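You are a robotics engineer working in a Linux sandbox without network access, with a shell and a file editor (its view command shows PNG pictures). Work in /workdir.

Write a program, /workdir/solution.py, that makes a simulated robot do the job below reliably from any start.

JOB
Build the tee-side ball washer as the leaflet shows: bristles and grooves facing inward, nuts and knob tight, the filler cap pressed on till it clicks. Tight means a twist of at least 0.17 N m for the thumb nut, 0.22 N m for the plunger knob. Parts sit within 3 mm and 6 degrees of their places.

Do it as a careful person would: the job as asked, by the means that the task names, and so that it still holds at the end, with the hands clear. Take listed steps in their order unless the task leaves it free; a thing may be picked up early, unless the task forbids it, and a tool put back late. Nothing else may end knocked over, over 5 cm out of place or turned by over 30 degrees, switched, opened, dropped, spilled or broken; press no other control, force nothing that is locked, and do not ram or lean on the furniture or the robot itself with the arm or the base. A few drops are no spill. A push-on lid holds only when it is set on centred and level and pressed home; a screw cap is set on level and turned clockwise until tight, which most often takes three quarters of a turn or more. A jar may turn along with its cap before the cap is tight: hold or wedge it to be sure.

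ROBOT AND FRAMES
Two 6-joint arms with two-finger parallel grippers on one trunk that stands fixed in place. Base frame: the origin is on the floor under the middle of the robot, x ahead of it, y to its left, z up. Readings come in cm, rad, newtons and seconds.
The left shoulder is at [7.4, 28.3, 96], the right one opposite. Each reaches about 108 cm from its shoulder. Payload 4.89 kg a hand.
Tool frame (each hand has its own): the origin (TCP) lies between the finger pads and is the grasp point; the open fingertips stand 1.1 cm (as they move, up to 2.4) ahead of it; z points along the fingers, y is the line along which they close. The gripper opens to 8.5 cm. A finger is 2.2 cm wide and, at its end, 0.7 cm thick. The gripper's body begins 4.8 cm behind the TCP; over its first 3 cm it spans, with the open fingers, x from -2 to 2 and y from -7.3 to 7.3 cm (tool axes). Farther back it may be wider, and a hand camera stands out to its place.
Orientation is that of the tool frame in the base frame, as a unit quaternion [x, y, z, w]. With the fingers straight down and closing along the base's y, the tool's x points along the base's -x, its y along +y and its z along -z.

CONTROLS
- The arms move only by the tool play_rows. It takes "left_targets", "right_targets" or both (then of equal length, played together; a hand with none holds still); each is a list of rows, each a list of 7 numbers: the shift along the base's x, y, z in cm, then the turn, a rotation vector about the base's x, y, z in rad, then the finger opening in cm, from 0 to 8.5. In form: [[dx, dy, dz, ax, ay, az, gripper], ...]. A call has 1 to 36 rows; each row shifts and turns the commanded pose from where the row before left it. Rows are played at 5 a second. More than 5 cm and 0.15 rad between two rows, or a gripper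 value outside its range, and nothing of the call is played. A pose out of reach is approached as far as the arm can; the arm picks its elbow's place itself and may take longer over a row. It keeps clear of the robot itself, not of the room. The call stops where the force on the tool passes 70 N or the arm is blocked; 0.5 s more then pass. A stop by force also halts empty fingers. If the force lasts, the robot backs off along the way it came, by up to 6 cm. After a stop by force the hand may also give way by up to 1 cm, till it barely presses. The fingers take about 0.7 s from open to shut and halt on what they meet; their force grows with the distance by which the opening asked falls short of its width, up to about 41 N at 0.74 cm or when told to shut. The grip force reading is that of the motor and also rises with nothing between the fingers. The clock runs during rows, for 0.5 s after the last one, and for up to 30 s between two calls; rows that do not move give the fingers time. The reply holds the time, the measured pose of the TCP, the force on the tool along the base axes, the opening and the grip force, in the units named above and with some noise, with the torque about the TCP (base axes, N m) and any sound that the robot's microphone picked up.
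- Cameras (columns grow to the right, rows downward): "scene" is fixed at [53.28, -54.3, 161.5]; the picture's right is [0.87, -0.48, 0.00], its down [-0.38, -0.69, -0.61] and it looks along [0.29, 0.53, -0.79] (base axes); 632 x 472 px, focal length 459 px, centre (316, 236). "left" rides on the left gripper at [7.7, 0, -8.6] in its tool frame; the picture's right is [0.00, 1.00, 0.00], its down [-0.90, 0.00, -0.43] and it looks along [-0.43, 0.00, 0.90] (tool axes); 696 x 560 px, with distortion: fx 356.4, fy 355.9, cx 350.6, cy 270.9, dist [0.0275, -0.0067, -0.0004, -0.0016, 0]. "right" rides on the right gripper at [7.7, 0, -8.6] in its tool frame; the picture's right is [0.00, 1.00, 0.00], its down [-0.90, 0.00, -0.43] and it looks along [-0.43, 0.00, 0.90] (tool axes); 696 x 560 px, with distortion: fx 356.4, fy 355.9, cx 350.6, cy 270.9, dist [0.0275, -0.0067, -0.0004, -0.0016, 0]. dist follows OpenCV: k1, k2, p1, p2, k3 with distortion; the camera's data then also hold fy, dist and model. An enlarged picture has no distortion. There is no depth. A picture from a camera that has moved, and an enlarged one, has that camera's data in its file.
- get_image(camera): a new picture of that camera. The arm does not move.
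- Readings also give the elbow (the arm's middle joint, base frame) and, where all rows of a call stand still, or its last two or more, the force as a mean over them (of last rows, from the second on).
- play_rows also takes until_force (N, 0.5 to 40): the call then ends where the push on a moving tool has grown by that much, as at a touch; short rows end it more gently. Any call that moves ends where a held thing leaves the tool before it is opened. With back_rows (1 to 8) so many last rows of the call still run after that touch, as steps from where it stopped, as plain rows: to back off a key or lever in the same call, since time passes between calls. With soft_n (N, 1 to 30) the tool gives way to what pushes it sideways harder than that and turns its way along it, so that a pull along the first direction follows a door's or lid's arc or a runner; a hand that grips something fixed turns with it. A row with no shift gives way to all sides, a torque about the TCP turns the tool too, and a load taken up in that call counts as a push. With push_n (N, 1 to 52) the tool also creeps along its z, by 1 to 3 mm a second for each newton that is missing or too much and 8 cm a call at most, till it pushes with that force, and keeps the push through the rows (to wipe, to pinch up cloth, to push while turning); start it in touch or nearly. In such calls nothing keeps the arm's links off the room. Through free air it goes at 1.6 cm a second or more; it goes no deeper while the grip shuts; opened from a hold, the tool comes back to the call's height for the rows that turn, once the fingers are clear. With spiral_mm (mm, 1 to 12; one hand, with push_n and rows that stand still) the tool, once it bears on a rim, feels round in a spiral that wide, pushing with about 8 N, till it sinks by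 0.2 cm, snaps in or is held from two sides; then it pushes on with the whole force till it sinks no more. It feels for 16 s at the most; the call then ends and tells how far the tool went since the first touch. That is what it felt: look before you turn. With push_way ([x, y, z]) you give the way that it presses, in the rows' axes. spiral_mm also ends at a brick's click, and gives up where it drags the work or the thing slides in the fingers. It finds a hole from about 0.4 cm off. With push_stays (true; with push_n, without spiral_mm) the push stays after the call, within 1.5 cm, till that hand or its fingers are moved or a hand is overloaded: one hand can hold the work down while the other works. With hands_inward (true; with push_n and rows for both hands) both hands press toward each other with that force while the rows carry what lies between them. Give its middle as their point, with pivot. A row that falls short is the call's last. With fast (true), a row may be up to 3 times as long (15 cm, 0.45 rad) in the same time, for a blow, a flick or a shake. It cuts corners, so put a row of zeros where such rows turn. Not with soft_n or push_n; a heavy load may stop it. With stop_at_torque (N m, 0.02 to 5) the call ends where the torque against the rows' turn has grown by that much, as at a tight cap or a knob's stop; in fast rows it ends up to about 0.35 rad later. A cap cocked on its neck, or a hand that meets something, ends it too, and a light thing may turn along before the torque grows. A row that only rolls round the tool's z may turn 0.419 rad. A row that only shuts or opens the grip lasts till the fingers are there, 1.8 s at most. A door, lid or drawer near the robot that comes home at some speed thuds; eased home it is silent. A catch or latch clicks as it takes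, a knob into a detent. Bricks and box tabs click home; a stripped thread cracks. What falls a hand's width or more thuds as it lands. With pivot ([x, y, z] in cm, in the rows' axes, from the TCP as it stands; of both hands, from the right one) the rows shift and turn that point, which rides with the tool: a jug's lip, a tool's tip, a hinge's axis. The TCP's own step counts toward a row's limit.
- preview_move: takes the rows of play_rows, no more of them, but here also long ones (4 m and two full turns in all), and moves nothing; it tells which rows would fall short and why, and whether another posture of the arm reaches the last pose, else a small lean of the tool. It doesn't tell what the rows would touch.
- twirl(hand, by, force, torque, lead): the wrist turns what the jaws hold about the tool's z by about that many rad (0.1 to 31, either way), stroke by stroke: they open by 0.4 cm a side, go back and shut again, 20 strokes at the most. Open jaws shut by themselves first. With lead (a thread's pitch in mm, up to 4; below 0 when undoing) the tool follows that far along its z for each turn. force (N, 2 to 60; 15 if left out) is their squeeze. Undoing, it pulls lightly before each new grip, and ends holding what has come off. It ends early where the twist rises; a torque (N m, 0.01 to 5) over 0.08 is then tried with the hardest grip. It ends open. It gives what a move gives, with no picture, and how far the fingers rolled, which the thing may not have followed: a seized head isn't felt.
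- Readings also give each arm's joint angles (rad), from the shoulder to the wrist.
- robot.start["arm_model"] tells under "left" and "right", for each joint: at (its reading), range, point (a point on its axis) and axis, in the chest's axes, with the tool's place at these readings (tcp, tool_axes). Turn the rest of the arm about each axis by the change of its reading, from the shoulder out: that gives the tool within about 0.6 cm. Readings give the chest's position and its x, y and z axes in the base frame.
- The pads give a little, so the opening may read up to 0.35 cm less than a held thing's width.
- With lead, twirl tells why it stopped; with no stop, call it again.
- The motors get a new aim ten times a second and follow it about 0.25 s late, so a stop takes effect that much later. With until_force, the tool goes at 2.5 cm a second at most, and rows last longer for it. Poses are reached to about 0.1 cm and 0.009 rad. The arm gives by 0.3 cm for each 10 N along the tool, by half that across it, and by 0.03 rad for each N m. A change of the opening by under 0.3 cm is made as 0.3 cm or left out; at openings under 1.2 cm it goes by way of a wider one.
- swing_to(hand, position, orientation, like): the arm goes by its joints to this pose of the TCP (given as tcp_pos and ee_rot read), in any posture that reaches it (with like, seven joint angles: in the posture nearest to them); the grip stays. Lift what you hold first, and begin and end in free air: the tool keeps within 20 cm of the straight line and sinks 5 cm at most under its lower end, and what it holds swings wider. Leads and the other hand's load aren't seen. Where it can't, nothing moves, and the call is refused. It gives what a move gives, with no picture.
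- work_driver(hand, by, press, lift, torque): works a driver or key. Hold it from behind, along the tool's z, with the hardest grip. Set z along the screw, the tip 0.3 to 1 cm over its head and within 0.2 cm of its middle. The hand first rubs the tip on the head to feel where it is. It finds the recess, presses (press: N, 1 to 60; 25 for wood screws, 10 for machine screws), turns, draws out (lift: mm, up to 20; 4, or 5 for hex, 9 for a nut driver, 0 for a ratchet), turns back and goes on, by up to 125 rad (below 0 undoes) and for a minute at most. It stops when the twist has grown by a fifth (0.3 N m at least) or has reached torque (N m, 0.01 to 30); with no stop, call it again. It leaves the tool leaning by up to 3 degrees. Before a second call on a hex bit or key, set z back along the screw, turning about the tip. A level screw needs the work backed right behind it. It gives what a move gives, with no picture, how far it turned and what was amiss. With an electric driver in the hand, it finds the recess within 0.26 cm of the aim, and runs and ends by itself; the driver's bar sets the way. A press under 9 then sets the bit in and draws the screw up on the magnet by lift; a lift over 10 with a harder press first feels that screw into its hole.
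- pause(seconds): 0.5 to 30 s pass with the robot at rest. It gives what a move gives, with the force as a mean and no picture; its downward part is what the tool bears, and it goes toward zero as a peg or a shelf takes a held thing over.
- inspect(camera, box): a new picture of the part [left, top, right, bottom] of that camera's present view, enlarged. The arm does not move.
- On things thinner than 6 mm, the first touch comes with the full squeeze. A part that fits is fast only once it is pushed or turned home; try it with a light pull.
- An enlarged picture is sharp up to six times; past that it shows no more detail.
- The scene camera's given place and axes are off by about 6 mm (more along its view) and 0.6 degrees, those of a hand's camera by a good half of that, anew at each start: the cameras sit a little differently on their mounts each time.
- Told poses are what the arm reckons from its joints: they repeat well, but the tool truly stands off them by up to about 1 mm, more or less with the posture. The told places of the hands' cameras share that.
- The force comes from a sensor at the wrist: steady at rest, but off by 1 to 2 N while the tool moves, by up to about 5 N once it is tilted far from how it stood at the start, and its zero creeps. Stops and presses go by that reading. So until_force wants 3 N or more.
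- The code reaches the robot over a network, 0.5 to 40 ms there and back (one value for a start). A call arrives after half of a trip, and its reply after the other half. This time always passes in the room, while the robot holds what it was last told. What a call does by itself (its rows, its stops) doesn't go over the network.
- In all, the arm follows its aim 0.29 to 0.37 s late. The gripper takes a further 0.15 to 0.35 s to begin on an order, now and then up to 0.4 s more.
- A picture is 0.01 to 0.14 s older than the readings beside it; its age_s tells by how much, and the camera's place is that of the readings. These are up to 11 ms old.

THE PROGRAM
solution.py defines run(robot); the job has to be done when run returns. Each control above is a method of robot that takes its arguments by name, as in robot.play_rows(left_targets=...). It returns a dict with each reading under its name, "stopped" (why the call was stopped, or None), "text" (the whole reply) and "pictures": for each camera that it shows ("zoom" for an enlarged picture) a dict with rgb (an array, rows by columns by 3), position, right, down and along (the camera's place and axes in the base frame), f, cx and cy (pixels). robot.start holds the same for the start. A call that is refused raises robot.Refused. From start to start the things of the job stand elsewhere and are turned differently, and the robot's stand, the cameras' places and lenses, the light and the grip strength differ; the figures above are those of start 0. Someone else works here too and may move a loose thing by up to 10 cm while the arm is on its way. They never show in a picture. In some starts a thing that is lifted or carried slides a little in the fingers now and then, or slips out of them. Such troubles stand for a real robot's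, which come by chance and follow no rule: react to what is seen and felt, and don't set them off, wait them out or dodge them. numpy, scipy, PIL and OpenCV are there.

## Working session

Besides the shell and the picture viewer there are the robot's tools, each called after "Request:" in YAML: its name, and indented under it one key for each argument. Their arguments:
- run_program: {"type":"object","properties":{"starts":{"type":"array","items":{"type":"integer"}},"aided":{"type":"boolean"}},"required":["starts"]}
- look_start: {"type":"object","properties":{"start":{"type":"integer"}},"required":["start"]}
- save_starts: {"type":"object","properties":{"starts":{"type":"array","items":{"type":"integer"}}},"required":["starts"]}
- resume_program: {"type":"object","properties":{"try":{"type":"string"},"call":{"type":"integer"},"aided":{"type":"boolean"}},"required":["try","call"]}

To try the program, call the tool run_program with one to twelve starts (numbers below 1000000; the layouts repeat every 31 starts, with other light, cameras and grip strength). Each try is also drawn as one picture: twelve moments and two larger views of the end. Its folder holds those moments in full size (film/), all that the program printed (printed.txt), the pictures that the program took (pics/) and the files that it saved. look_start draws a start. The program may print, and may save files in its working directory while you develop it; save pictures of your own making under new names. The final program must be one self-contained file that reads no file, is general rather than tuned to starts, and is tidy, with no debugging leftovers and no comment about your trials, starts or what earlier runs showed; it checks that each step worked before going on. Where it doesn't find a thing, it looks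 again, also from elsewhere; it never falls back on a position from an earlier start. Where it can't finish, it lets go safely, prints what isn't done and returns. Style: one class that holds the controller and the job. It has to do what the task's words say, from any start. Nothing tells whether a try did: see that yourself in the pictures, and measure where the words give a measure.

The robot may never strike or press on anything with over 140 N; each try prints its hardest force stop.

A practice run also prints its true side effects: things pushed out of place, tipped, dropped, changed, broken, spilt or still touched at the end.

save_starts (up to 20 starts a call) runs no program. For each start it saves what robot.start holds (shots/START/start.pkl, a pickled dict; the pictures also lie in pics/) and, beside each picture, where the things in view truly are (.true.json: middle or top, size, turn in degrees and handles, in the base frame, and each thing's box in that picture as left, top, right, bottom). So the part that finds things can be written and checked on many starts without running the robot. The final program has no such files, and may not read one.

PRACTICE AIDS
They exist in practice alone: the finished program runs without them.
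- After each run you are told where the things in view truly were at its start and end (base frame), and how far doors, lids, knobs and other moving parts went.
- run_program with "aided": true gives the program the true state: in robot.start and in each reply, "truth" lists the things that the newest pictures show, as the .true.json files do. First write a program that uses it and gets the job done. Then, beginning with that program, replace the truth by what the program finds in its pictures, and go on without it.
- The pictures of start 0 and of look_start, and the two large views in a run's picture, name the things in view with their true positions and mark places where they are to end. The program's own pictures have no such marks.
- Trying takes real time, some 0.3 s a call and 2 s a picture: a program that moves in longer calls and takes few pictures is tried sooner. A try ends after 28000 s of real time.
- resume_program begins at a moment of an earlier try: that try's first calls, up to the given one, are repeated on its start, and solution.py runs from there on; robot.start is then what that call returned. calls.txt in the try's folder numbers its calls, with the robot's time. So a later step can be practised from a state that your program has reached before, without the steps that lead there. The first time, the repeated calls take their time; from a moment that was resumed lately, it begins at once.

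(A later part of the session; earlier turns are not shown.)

View /workdir/dev/a.png

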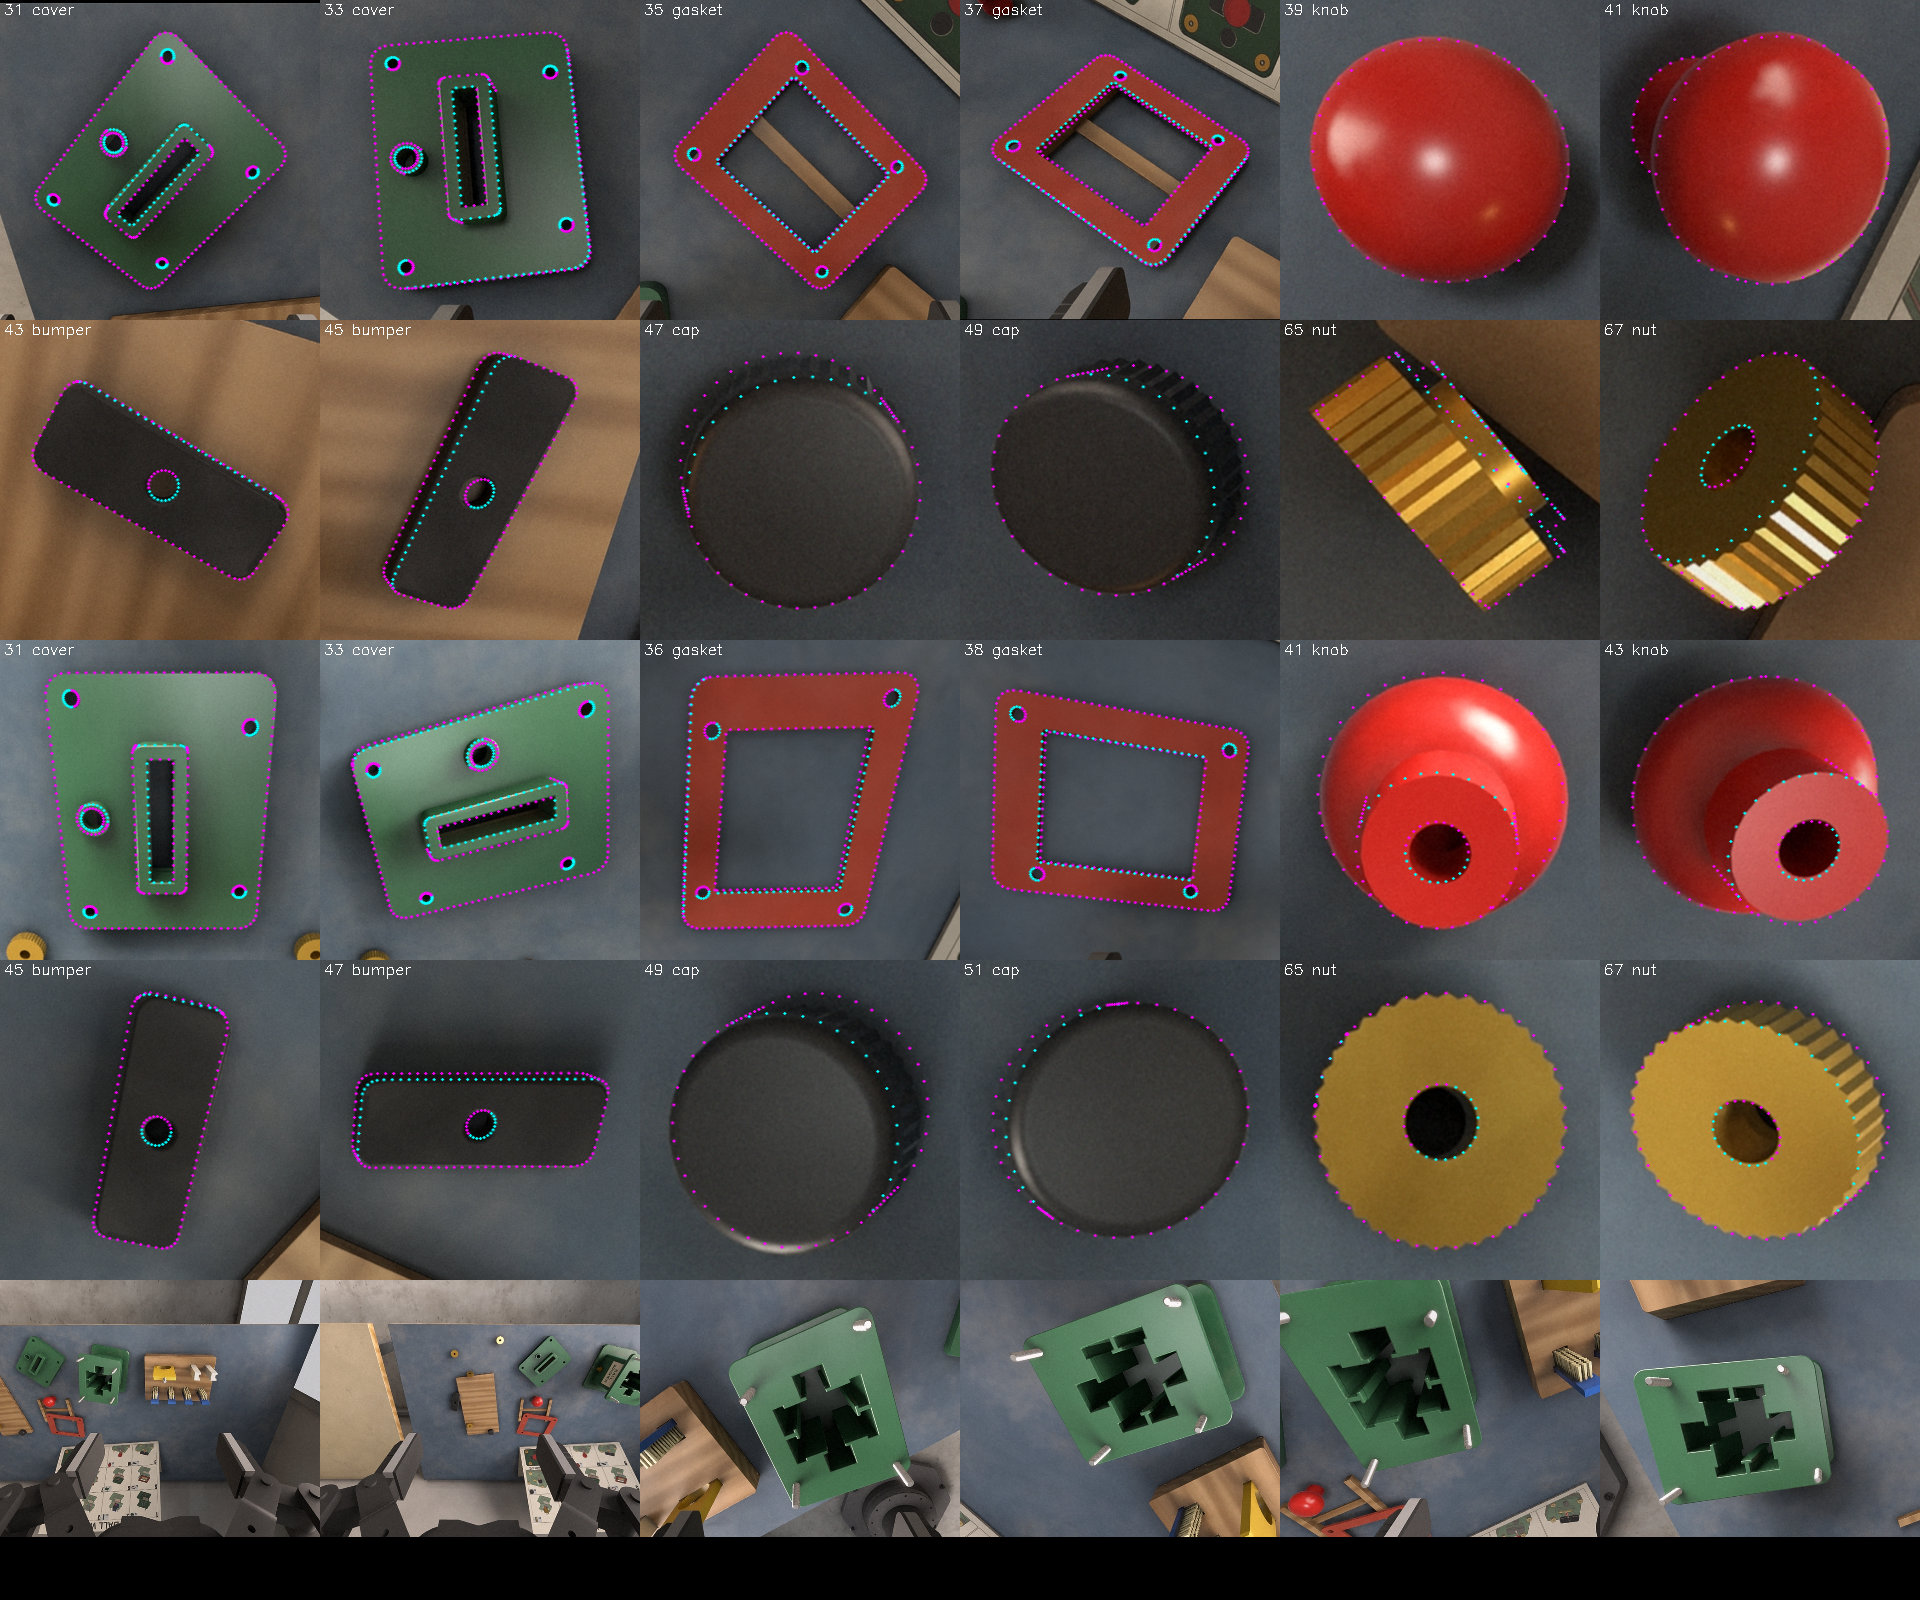

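```bash
cd /workdir; ls; wc -l src/* dev/*.py dev/*.sh; cat src/a_geometry.py
```

```text
__pycache__
dev
pics
runs
shots
solution.py
src
start0
  316 src/a_geometry.py
  154 src/b_vision.py
  255 src/c_find.py
  124 src/d_arm.py
   67 src/e_plan.py
  285 src/m_core.py
   42 dev/base0.py
   56 dev/fit0.py
   57 dev/lib.py
   18 dev/mont.py
   34 dev/sift_cal.py
   11 dev/t1.py
   28 dev/t2.py
   13 dev/t3.py
   20 dev/t4.py
   16 dev/t5.py
   49 dev/t6.py
    7 dev/t7.py
   74 dev/tail.py
    7 dev/truth.py
   16 dev/u1.py
   36 dev/u2.py
    8 dev/u3.py
   14 dev/u4.py
   43 dev/vis.py
   16 dev/x1.py
    5 dev/x_survey.py
    2 dev/build.sh
 1773 total
"""Builds the tee-side ball washer.

Every part has a small solid model. The hand cameras find a part by its colour, a fit of the
model's edges gives its pose, and a planner picks a grasp that suits both the place where the
part lies and the place where it belongs. Lengths are in cm, poses are 4 x 4 matrices.
"""
from types import SimpleNamespace as Record

import cv2
import numpy as np
from scipy.ndimage import gaussian_filter1d
from scipy.spatial import ConvexHull
from scipy.spatial.transform import Rotation

X, Y, Z = np.eye(3)
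BENCH = 74.0                                    # height of the bench top


# ---------------------------------------------------------------- poses

def pose(at=(0, 0, 0), turn=(0, 0, 0)):
    """A pose from a place and a rotation vector or matrix."""
    T = np.eye(4)
    T[:3, :3] = turn if np.ndim(turn) == 2 else cv2.Rodrigues(np.array(turn, float))[0]
    T[:3, 3] = at
    return T


def level(x, y, z, degrees=0.0):
    return pose((x, y, z), Z * np.radians(degrees))


def unit(v):
    return v / (np.linalg.norm(v, axis=-1, keepdims=True) + 1e-12)


def frame(at, z, y):
    """The pose with this z axis and its y axis as near as can be to y."""
    z = unit(np.array(z, float))
    x = unit(np.cross(y, z))
    return pose(at, np.array([x, np.cross(z, x), z]).T)


def inverse(T):
    return pose(-T[:3, 3] @ T[:3, :3], T[:3, :3].T)


def apply(T, points):
    return np.asarray(points, float) @ T[:3, :3].T + T[:3, 3]


def shifted(T, by):
    return pose(T[:3, 3] + by, T[:3, :3])


def turned(T, turn, about):
    R = pose(turn=turn)[:3, :3]
    return pose(about + R @ (T[:3, 3] - about), R @ T[:3, :3])


def turn_between(A, B):
    return Rotation.from_matrix(B[:3, :3] @ A[:3, :3].T).as_rotvec()


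def angle(a, b):
    return float(np.degrees(np.arccos(np.clip(unit(a) @ unit(b), -1, 1))))


def swing(a, b):
    """The shortest turn that takes direction a to direction b."""
    return unit(np.cross(a, b)) * np.radians(angle(a, b))


def yaw_of(T):
    return float(np.degrees(np.arctan2(T[1, 0], T[0, 0])))


# ---------------------------------------------------------------- solid models

def oblong(hx, hy, r=0.0, at=(0, 0)):
    """A rectangle with round corners, counter-clockwise."""
    points = []
    for k, (sx, sy) in enumerate(((1, 1), (-1, 1), (-1, -1), (1, -1))):
        for a in (k + np.linspace(0, 1, 6 if r else 1)) * np.pi / 2:
            points.append((sx * (hx - r) + r * np.cos(a), sy * (hy - r) + r * np.sin(a)))
    return np.array(points) + at


def circle(r, at=(0, 0), sides=24):
    a = np.arange(sides) * 2 * np.pi / sides
    return np.c_[np.cos(a), np.sin(a)] * r * (1 + 3.3 / sides ** 2) + at


def ring(outline, z):
    return np.c_[outline, np.full(len(outline), z)]


def edge_samples(a, b, normal_1, normal_2, step):
    """Points along the edges a-b, each with its direction and the normals of both faces."""
    rows = [np.zeros((0, 4, 3))]
    for p, q, m, n in zip(a, b, np.broadcast_to(normal_1, a.shape), np.broadcast_to(normal_2, a.shape)):
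        count = max(1, round(np.linalg.norm(q - p) / step))
        rows.append([[p + (q - p) * (i + 0.5) / count, unit(q - p), m, n] for i in range(count)])
    return np.concatenate(rows)


def convex(corners):
    hull = ConvexHull(corners)
    middle = corners.mean(0)
    return Record(corners=corners[hull.vertices], planes=np.unique(hull.equations.round(6), axis=0),
                  middle=middle, radius=np.linalg.norm(corners - middle, axis=1).max())


def skin(solid, step=0.4):
    """Points on the surface of a convex solid."""
    low, high = solid.corners.min(0), solid.corners.max(0)
    axes = [np.linspace(a, b, int((b - a) / step) + 2) for a, b in zip(low, high)]
    grid = np.stack(np.meshgrid(*axes), -1).reshape(-1, 3)
    depth = grid @ solid.planes[:, :3].T + solid.planes[:, 3]
    outside, nearest = depth.max(1), solid.planes[depth.argmax(1), :3]
    near = (outside > -0.5 * step) & (outside < 0.6 * step)
    return (grid - outside[:, None] * nearest)[near]


def loft(rings, step, ends=(True, True), colour=None, solid=True):
    """A body through rings that rise one above the other."""
    rings = np.array(rings, float)
    onward = np.roll(rings, -1, 1)
    walls = unit(np.cross(onward[:-1] - rings[:-1], rings[1:] - rings[:-1]))
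    faces = [-Z, *walls, Z]
    edges = [edge_samples(rings[i], onward[i], faces[i], faces[i + 1], step)
             for i in range(0 if ends[0] else 1, len(rings) - (0 if ends[1] else 1))]
    edges += [edge_samples(rings[i], rings[i + 1], np.roll(wall, 1, 0), wall, step)
              for i, wall in enumerate(walls)]
    solids = [convex(rings.reshape(-1, 3))] if solid else []
    for each in solids:
        each.colour = colour
    return Record(edges=np.concatenate(edges), solids=solids)


def prism(outline, z0, z1, step, **options):
    return loft([ring(outline, z0), ring(outline, z1)], step, **options)


def lathe(profile, step, at=(0, 0), sides=24, **options):
    return loft([ring(circle(r, at, sides), z) for r, z in profile], step, **options)


def filler(outline, z0, z1, colour=None):
    """A solid without edges of its own."""
    return Record(edges=np.zeros((0, 4, 3)), solids=prism(outline, z0, z1, 9, colour=colour).solids)


def mouth(outline, z, facing, step):
    """The rim of a hole in a face that looks up (facing 1) or down (-1)."""
    a = ring(outline, z)
    b = np.roll(a, -1, 0)
    return Record(edges=edge_samples(a, b, facing * Z, unit(np.cross(Z, b - a)), step), solids=[])


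def moved(piece, T):
    edges = piece.edges @ T[:3, :3].T
    edges[:, 0] += T[:3, 3]
    solids = [convex(apply(T, solid.corners)) for solid in piece.solids]
    for new, old in zip(solids, piece.solids):
        new.colour = old.colour
    return Record(edges=edges, solids=solids)


def model(*pieces):
    solids = [solid for piece in pieces for solid in piece.solids]
    corners = np.concatenate([solid.corners for solid in solids])
    low, high = corners.min(0), corners.max(0)
    cloud = np.concatenate([skin(solid) for solid in solids])
    return Record(edges=np.concatenate([piece.edges for piece in pieces]), solids=solids, corners=corners,
                  middle=(low + high) / 2, half=(high - low) / 2, cloud=cloud,
                  radius=np.linalg.norm(corners - (low + high) / 2, axis=1).max())


def mirrored(quarter):
    """A whole outline from its part in the first quadrant."""
    quarter = np.array(quarter, float)
    half = np.r_[quarter, quarter[::-1] * (-1, 1)]
    return np.r_[half, -half]


FLOOR, FLANGE, STUD_TOP = 1.2, 11.8, 15.1       # heights in the tub
STUDS = ((4.42, 4.37), (-4.42, 4.37), (-5.72, -4.26), (5.72, -4.26))
NECK = (0.0, -3.57)
PLATE = oblong(6.82, 5.46, 1.0)
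CAVITY = mirrored([(4.28, 1.17), (2.56, 1.17), (2.56, 0.77), (2.27, 0.77), (2.27, 2.75), (2.52, 2.75),
                   (2.52, 3.53), (0.2, 3.53), (0.2, 2.75), (0.45, 2.75), (0.45, 2.4)])
RAIL = np.array([(0.8, 1.1), (-0.8, 1.1), (-0.8, 0.575), (-0.3, 0.575), (-0.3, -0.575), (-0.8, -0.575),
                 (-0.8, -1.1), (0.8, -1.1)])
KNOB_HEAD = [(1.125, 1.7), (1.6, 2.0), (1.87, 2.4), (1.94, 2.8), (1.85, 3.25), (1.55, 3.7), (0.95, 4.1)]

MODELS = {
    'tub': model(
        prism(oblong(7.5, 6.0, 1.0), 0, 1.0, 0.8, colour='green'),
        filler(oblong(4.9, 4.05, 0.8), 1.0, 11.0, 'green'),
        prism(PLATE, 11.0, FLANGE, 0.4, colour='green'),
        mouth(CAVITY, FLANGE, 1, 0.4),
        *[lathe([(0.3, FLANGE), (0.3, 15.0), (0.22, STUD_TOP)], 0.25, at, 12, ends=(False, True))
          for at in STUDS]),
    'block': model(prism(oblong(11.0, 7.5, 0.5), 0, 4.0, 0.6, colour='wood')),
    'strip': model(
        prism(oblong(1.1, 0.325), 0, 11.6, 0.2, colour='blue'),
        filler(oblong(0.75, 0.775, at=(0, -1.1)), 0.3, 9.6)),
    'rail': model(
        prism(RAIL, 0, 11.6, 0.2, solid=False),
        filler(oblong(0.55, 1.1, at=(0.25, 0)), 0, 11.6, 'white'),
        *[filler(oblong(0.25, 0.2625, at=(-0.55, y)), 0, 11.6, 'white') for y in (-0.8375, 0.8375)]),
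    'paddle': model(
        loft([ring(oblong(3.0, 0.5), 0), ring(oblong(3.0, 0.5), 13.7), ring(oblong(2.8, 0.3), 14.1)], 0.3,
             colour='yellow'),
        *[moved(mouth(circle(2.2, (0, 4.8)), 0.5 * side, side, 0.5), pose(turn=X * np.pi / 2))
          for side in (1, -1)],
        lathe([(0.4, 14.1), (0.4, 16.2), (0.3, 16.3)], 0.25, sides=12, ends=(False, True))),
    'gasket': model(
        prism(PLATE, 0, 0.4, 0.4, solid=False),
        *[mouth(oblong(4.46, 3.67), z, facing, 0.4) for z, facing in ((0, -1), (0.4, 1))],
        *[mouth(circle(0.38, at, 16), z, facing, 0.4) for at in STUDS for z, facing in ((0, -1), (0.4, 1))],
        *[filler(oblong(1.18, 5.46, 1.0, (x, 0)), 0, 0.4, 'red') for x in (-5.64, 5.64)],
        *[filler(oblong(5.8, 0.895, at=(0, y)), 0, 0.4, 'red') for y in (-4.565, 4.565)]),
    'cover': model(
        prism(PLATE, 0, 1.6, 0.4, colour='green'),
        prism(oblong(3.79, 1.3, 0.4), 1.6, 3.2, 0.4, ends=(False, True), colour='green'),
        mouth(oblong(3.15, 0.62), 3.2, 1, 0.4),
        lathe([(0.8, 1.6), (0.8, 2.29)], 0.4, NECK, ends=(False, True), colour='green'),
        mouth(circle(0.59, NECK), 2.29, 1, 0.4),
        *[mouth(circle(0.37, at), 1.6, 1, 0.4) for at in STUDS]),
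    'nut': model(
        lathe([(0.9, 0), (0.9, 0.2)], 0.2, sides=32, ends=(True, False), colour='brass'),
        lathe([(1.14, 0.2), (1.14, 1.08)], 0.15, sides=40, colour='brass'),
        mouth(circle(0.34), 1.08, 1, 0.2), mouth(circle(0.34), 0, -1, 0.2)),
    'cap': model(
        lathe([(1.2, 0), (1.2, 1.3)], 0.15, sides=40, colour='black'),
        mouth(circle(0.82), 0, -1, 0.2)),
    'bumper': model(
        prism(oblong(3.8, 1.4, 0.5), 0, 0.9, 0.25, colour='black'),
        mouth(circle(0.45), 0.9, 1, 0.2), mouth(circle(0.45), 0, -1, 0.2)),
    'knob': model(
        lathe([(1.125, 0), (1.125, 1.7)], 0.2, sides=32, ends=(True, False), colour='red'),
        lathe(KNOB_HEAD, 0.3, sides=40, ends=(False, True), colour='red'),
        mouth(circle(0.44), 0, -1, 0.2)),
}
RACKED = ([('strip', level(x, 4.25, 0.6)) for x in (7.5, 2.5, -2.5, -7.5)]
          + [('rail', level(x, -4.0, 0.6)) for x in (-4.05, -8.55)] + [('paddle', level(5.0, -4.0, 0.6))])
MODELS['rack'] = model(MODELS['block'], *[moved(MODELS[kind], T) for kind, T in RACKED])


# ---------------------------------------------------------------- the parts and their places

def tipped(*degrees, axes=(X,)):
    return [pose(turn=axis * np.radians(d)) for d in degrees for axis in axes]


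def lying(*rolls):
    return [pose(turn=X * np.pi / 2) @ level(0, 0, 0, roll) for roll in rolls]


def grip(at, across, width, depth, cost=0.0):
    """The pads close along across on the point at, their tips up to depth beyond it."""
    return Record(at=np.array(at, float), across=across, width=width, depth=depth, cost=cost)


def part(name, colour, seen_at, rests=tipped(0), leans=(), twins=(), alike=(), round=False, grips=(),
         entry=0.0, drop=0.0, lean=0.0):
    """What the job knows of a kind of thing.

    seen_at: the height of its top as it lies; rests: the attitudes in which it can lie; leans: further tips
    when it leans on something; twins: half turns that keep its outline but not its details; alike: half
    turns that change nothing; entry: the height in the tub at which it meets its slot or stud; drop: how far
    above its seat it may be let go; lean: by how many degrees the tool may lean as it puts the part in.
    """
    return Record(name=name, colour=colour, seen_at=seen_at, rests=rests, leans=leans, round=round, grips=grips,
                  twins=[0 * Z, *(np.pi * axis for axis in twins)], alike=[np.pi * axis for axis in alike],
                  entry=entry, drop=drop, lean=lean)


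ASLANT = tipped(-30, -15, 15, 30)
PARTS = {
    'tub': part('tub', 'green', FLANGE, twins=[Z]),
    'rack': part('brush block', 'blue', 11.5),
    'strip': part('brush strip', 'blue', 0.8, lying(180, 0, 76, -76), ASLANT, entry=FLANGE, drop=6.0, lean=55,
                  grips=[grip((0, 0, 10.8), Y, 0.65, 0.8), grip((0, 0, 10.8), X, 2.2, 0.8, 1.0)]),
    'rail': part('guide rail', 'white', 1.4, lying(0, 90), ASLANT, [Z], [X], entry=FLANGE, drop=6.0, lean=55,
                 grips=[grip((0, 0, z), across, width, 0.8) for z in (10.8, 0.8)
                        for across, width in ((X, 1.6), (Y, 2.2))]),
    'paddle': part('paddle', 'yellow', 0.8, lying(0), ASLANT, [Y], [Z], entry=FLOOR + 11.6, drop=4.0, lean=55,
                   grips=[grip((0, 0, 12.9), Y, 1.0, 1.0), grip((0, 0, 12.9), X, 6.0, 1.0, 1.0)]),
    'gasket': part('gasket', 'red', 0.8, leans=tipped(-8, 8, axes=(X, Y)), twins=[Z], alike=[Y], entry=STUD_TOP,
                   drop=2.0, lean=45,
                   grips=[grip((aside, side * 4.565, 0.2), Y, 1.79, 0.2, abs(aside) / 2)
                          for side in (1, -1) for aside in (0, -2.2, 2.2)]
                   + [grip((side * 5.64, aside, 0.2), X, 2.36, 0.2, 0.5 + abs(aside) / 2)
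                      for side in (1, -1) for aside in (0, -1.8, 1.8)]),
    'cover': part('cover', 'green', 1.6, leans=tipped(-10, 10, axes=(X, Y)), twins=[Z], entry=STUD_TOP + 0.2,
                  lean=25, grips=[grip((0, 0, 2.5), Y, 2.6, 0.65), grip((0, 0, 2.5), X, 7.58, 0.65, 1.5)]),
    'nut': part('thumb nut', 'brass', 1.2, tipped(0, 90), tipped(15, 30, 60), [X], round=True, entry=STUD_TOP,
                grips=[grip((0, 0, 0.64), Y, 2.28, 0.38)]),
    'cap': part('filler cap', 'black', 1.3, tipped(0, 90), tipped(15, 30, 60), [X], round=True, entry=14.5,
                grips=[grip((0, 0, 0.75), Y, 2.4, 0.45)]),
    'bumper': part('bumper', 'black', 1.1, tipped(0, 90), tipped(-36, -18, 18, 36) + tipped(-14, 14, axes=(Y,)),
                   alike=[X, Y, Z], entry=17.5, lean=12,
                   grips=[grip((x, 0, 0.45), Y, 2.8, 0.33, abs(x)) for x in (0, -1.2, 1.2, -2.4, 2.4)]
                   + [grip((0, 0, 0.45), X, 7.6, 0.33, 2.0)]),
    'knob': part('knob', 'red', 2.8, tipped(0, 74, 180), tipped(-25, 25), round=True, entry=17.5,
                 grips=[grip((0, 0, 2.8), Y, 3.88, 1.1)]),
}
STEPS = ([('strip', level(x, y, FLOOR, 0 if y > 0 else 180)) for y in (3.13, -3.13) for x in (1.35, -1.35)]
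         + [('rail', level(3.42, 0, FLOOR)), ('rail', level(-3.42, 0, FLOOR, 180)), ('paddle', level(0, 0, FLOOR)),
            ('gasket', level(0, 0, FLANGE)), ('cover', level(0, 0, FLANGE + 0.4))]
         + [('nut', level(*STUDS[k], FLANGE + 2.0)) for k in (0, 2, 1, 3)]
         + [('cap', level(*NECK, FLANGE + 2.0)), ('bumper', level(0, 0, FLANGE + 3.6)),
            ('knob', level(0, 0, FLANGE + 4.5))])
```

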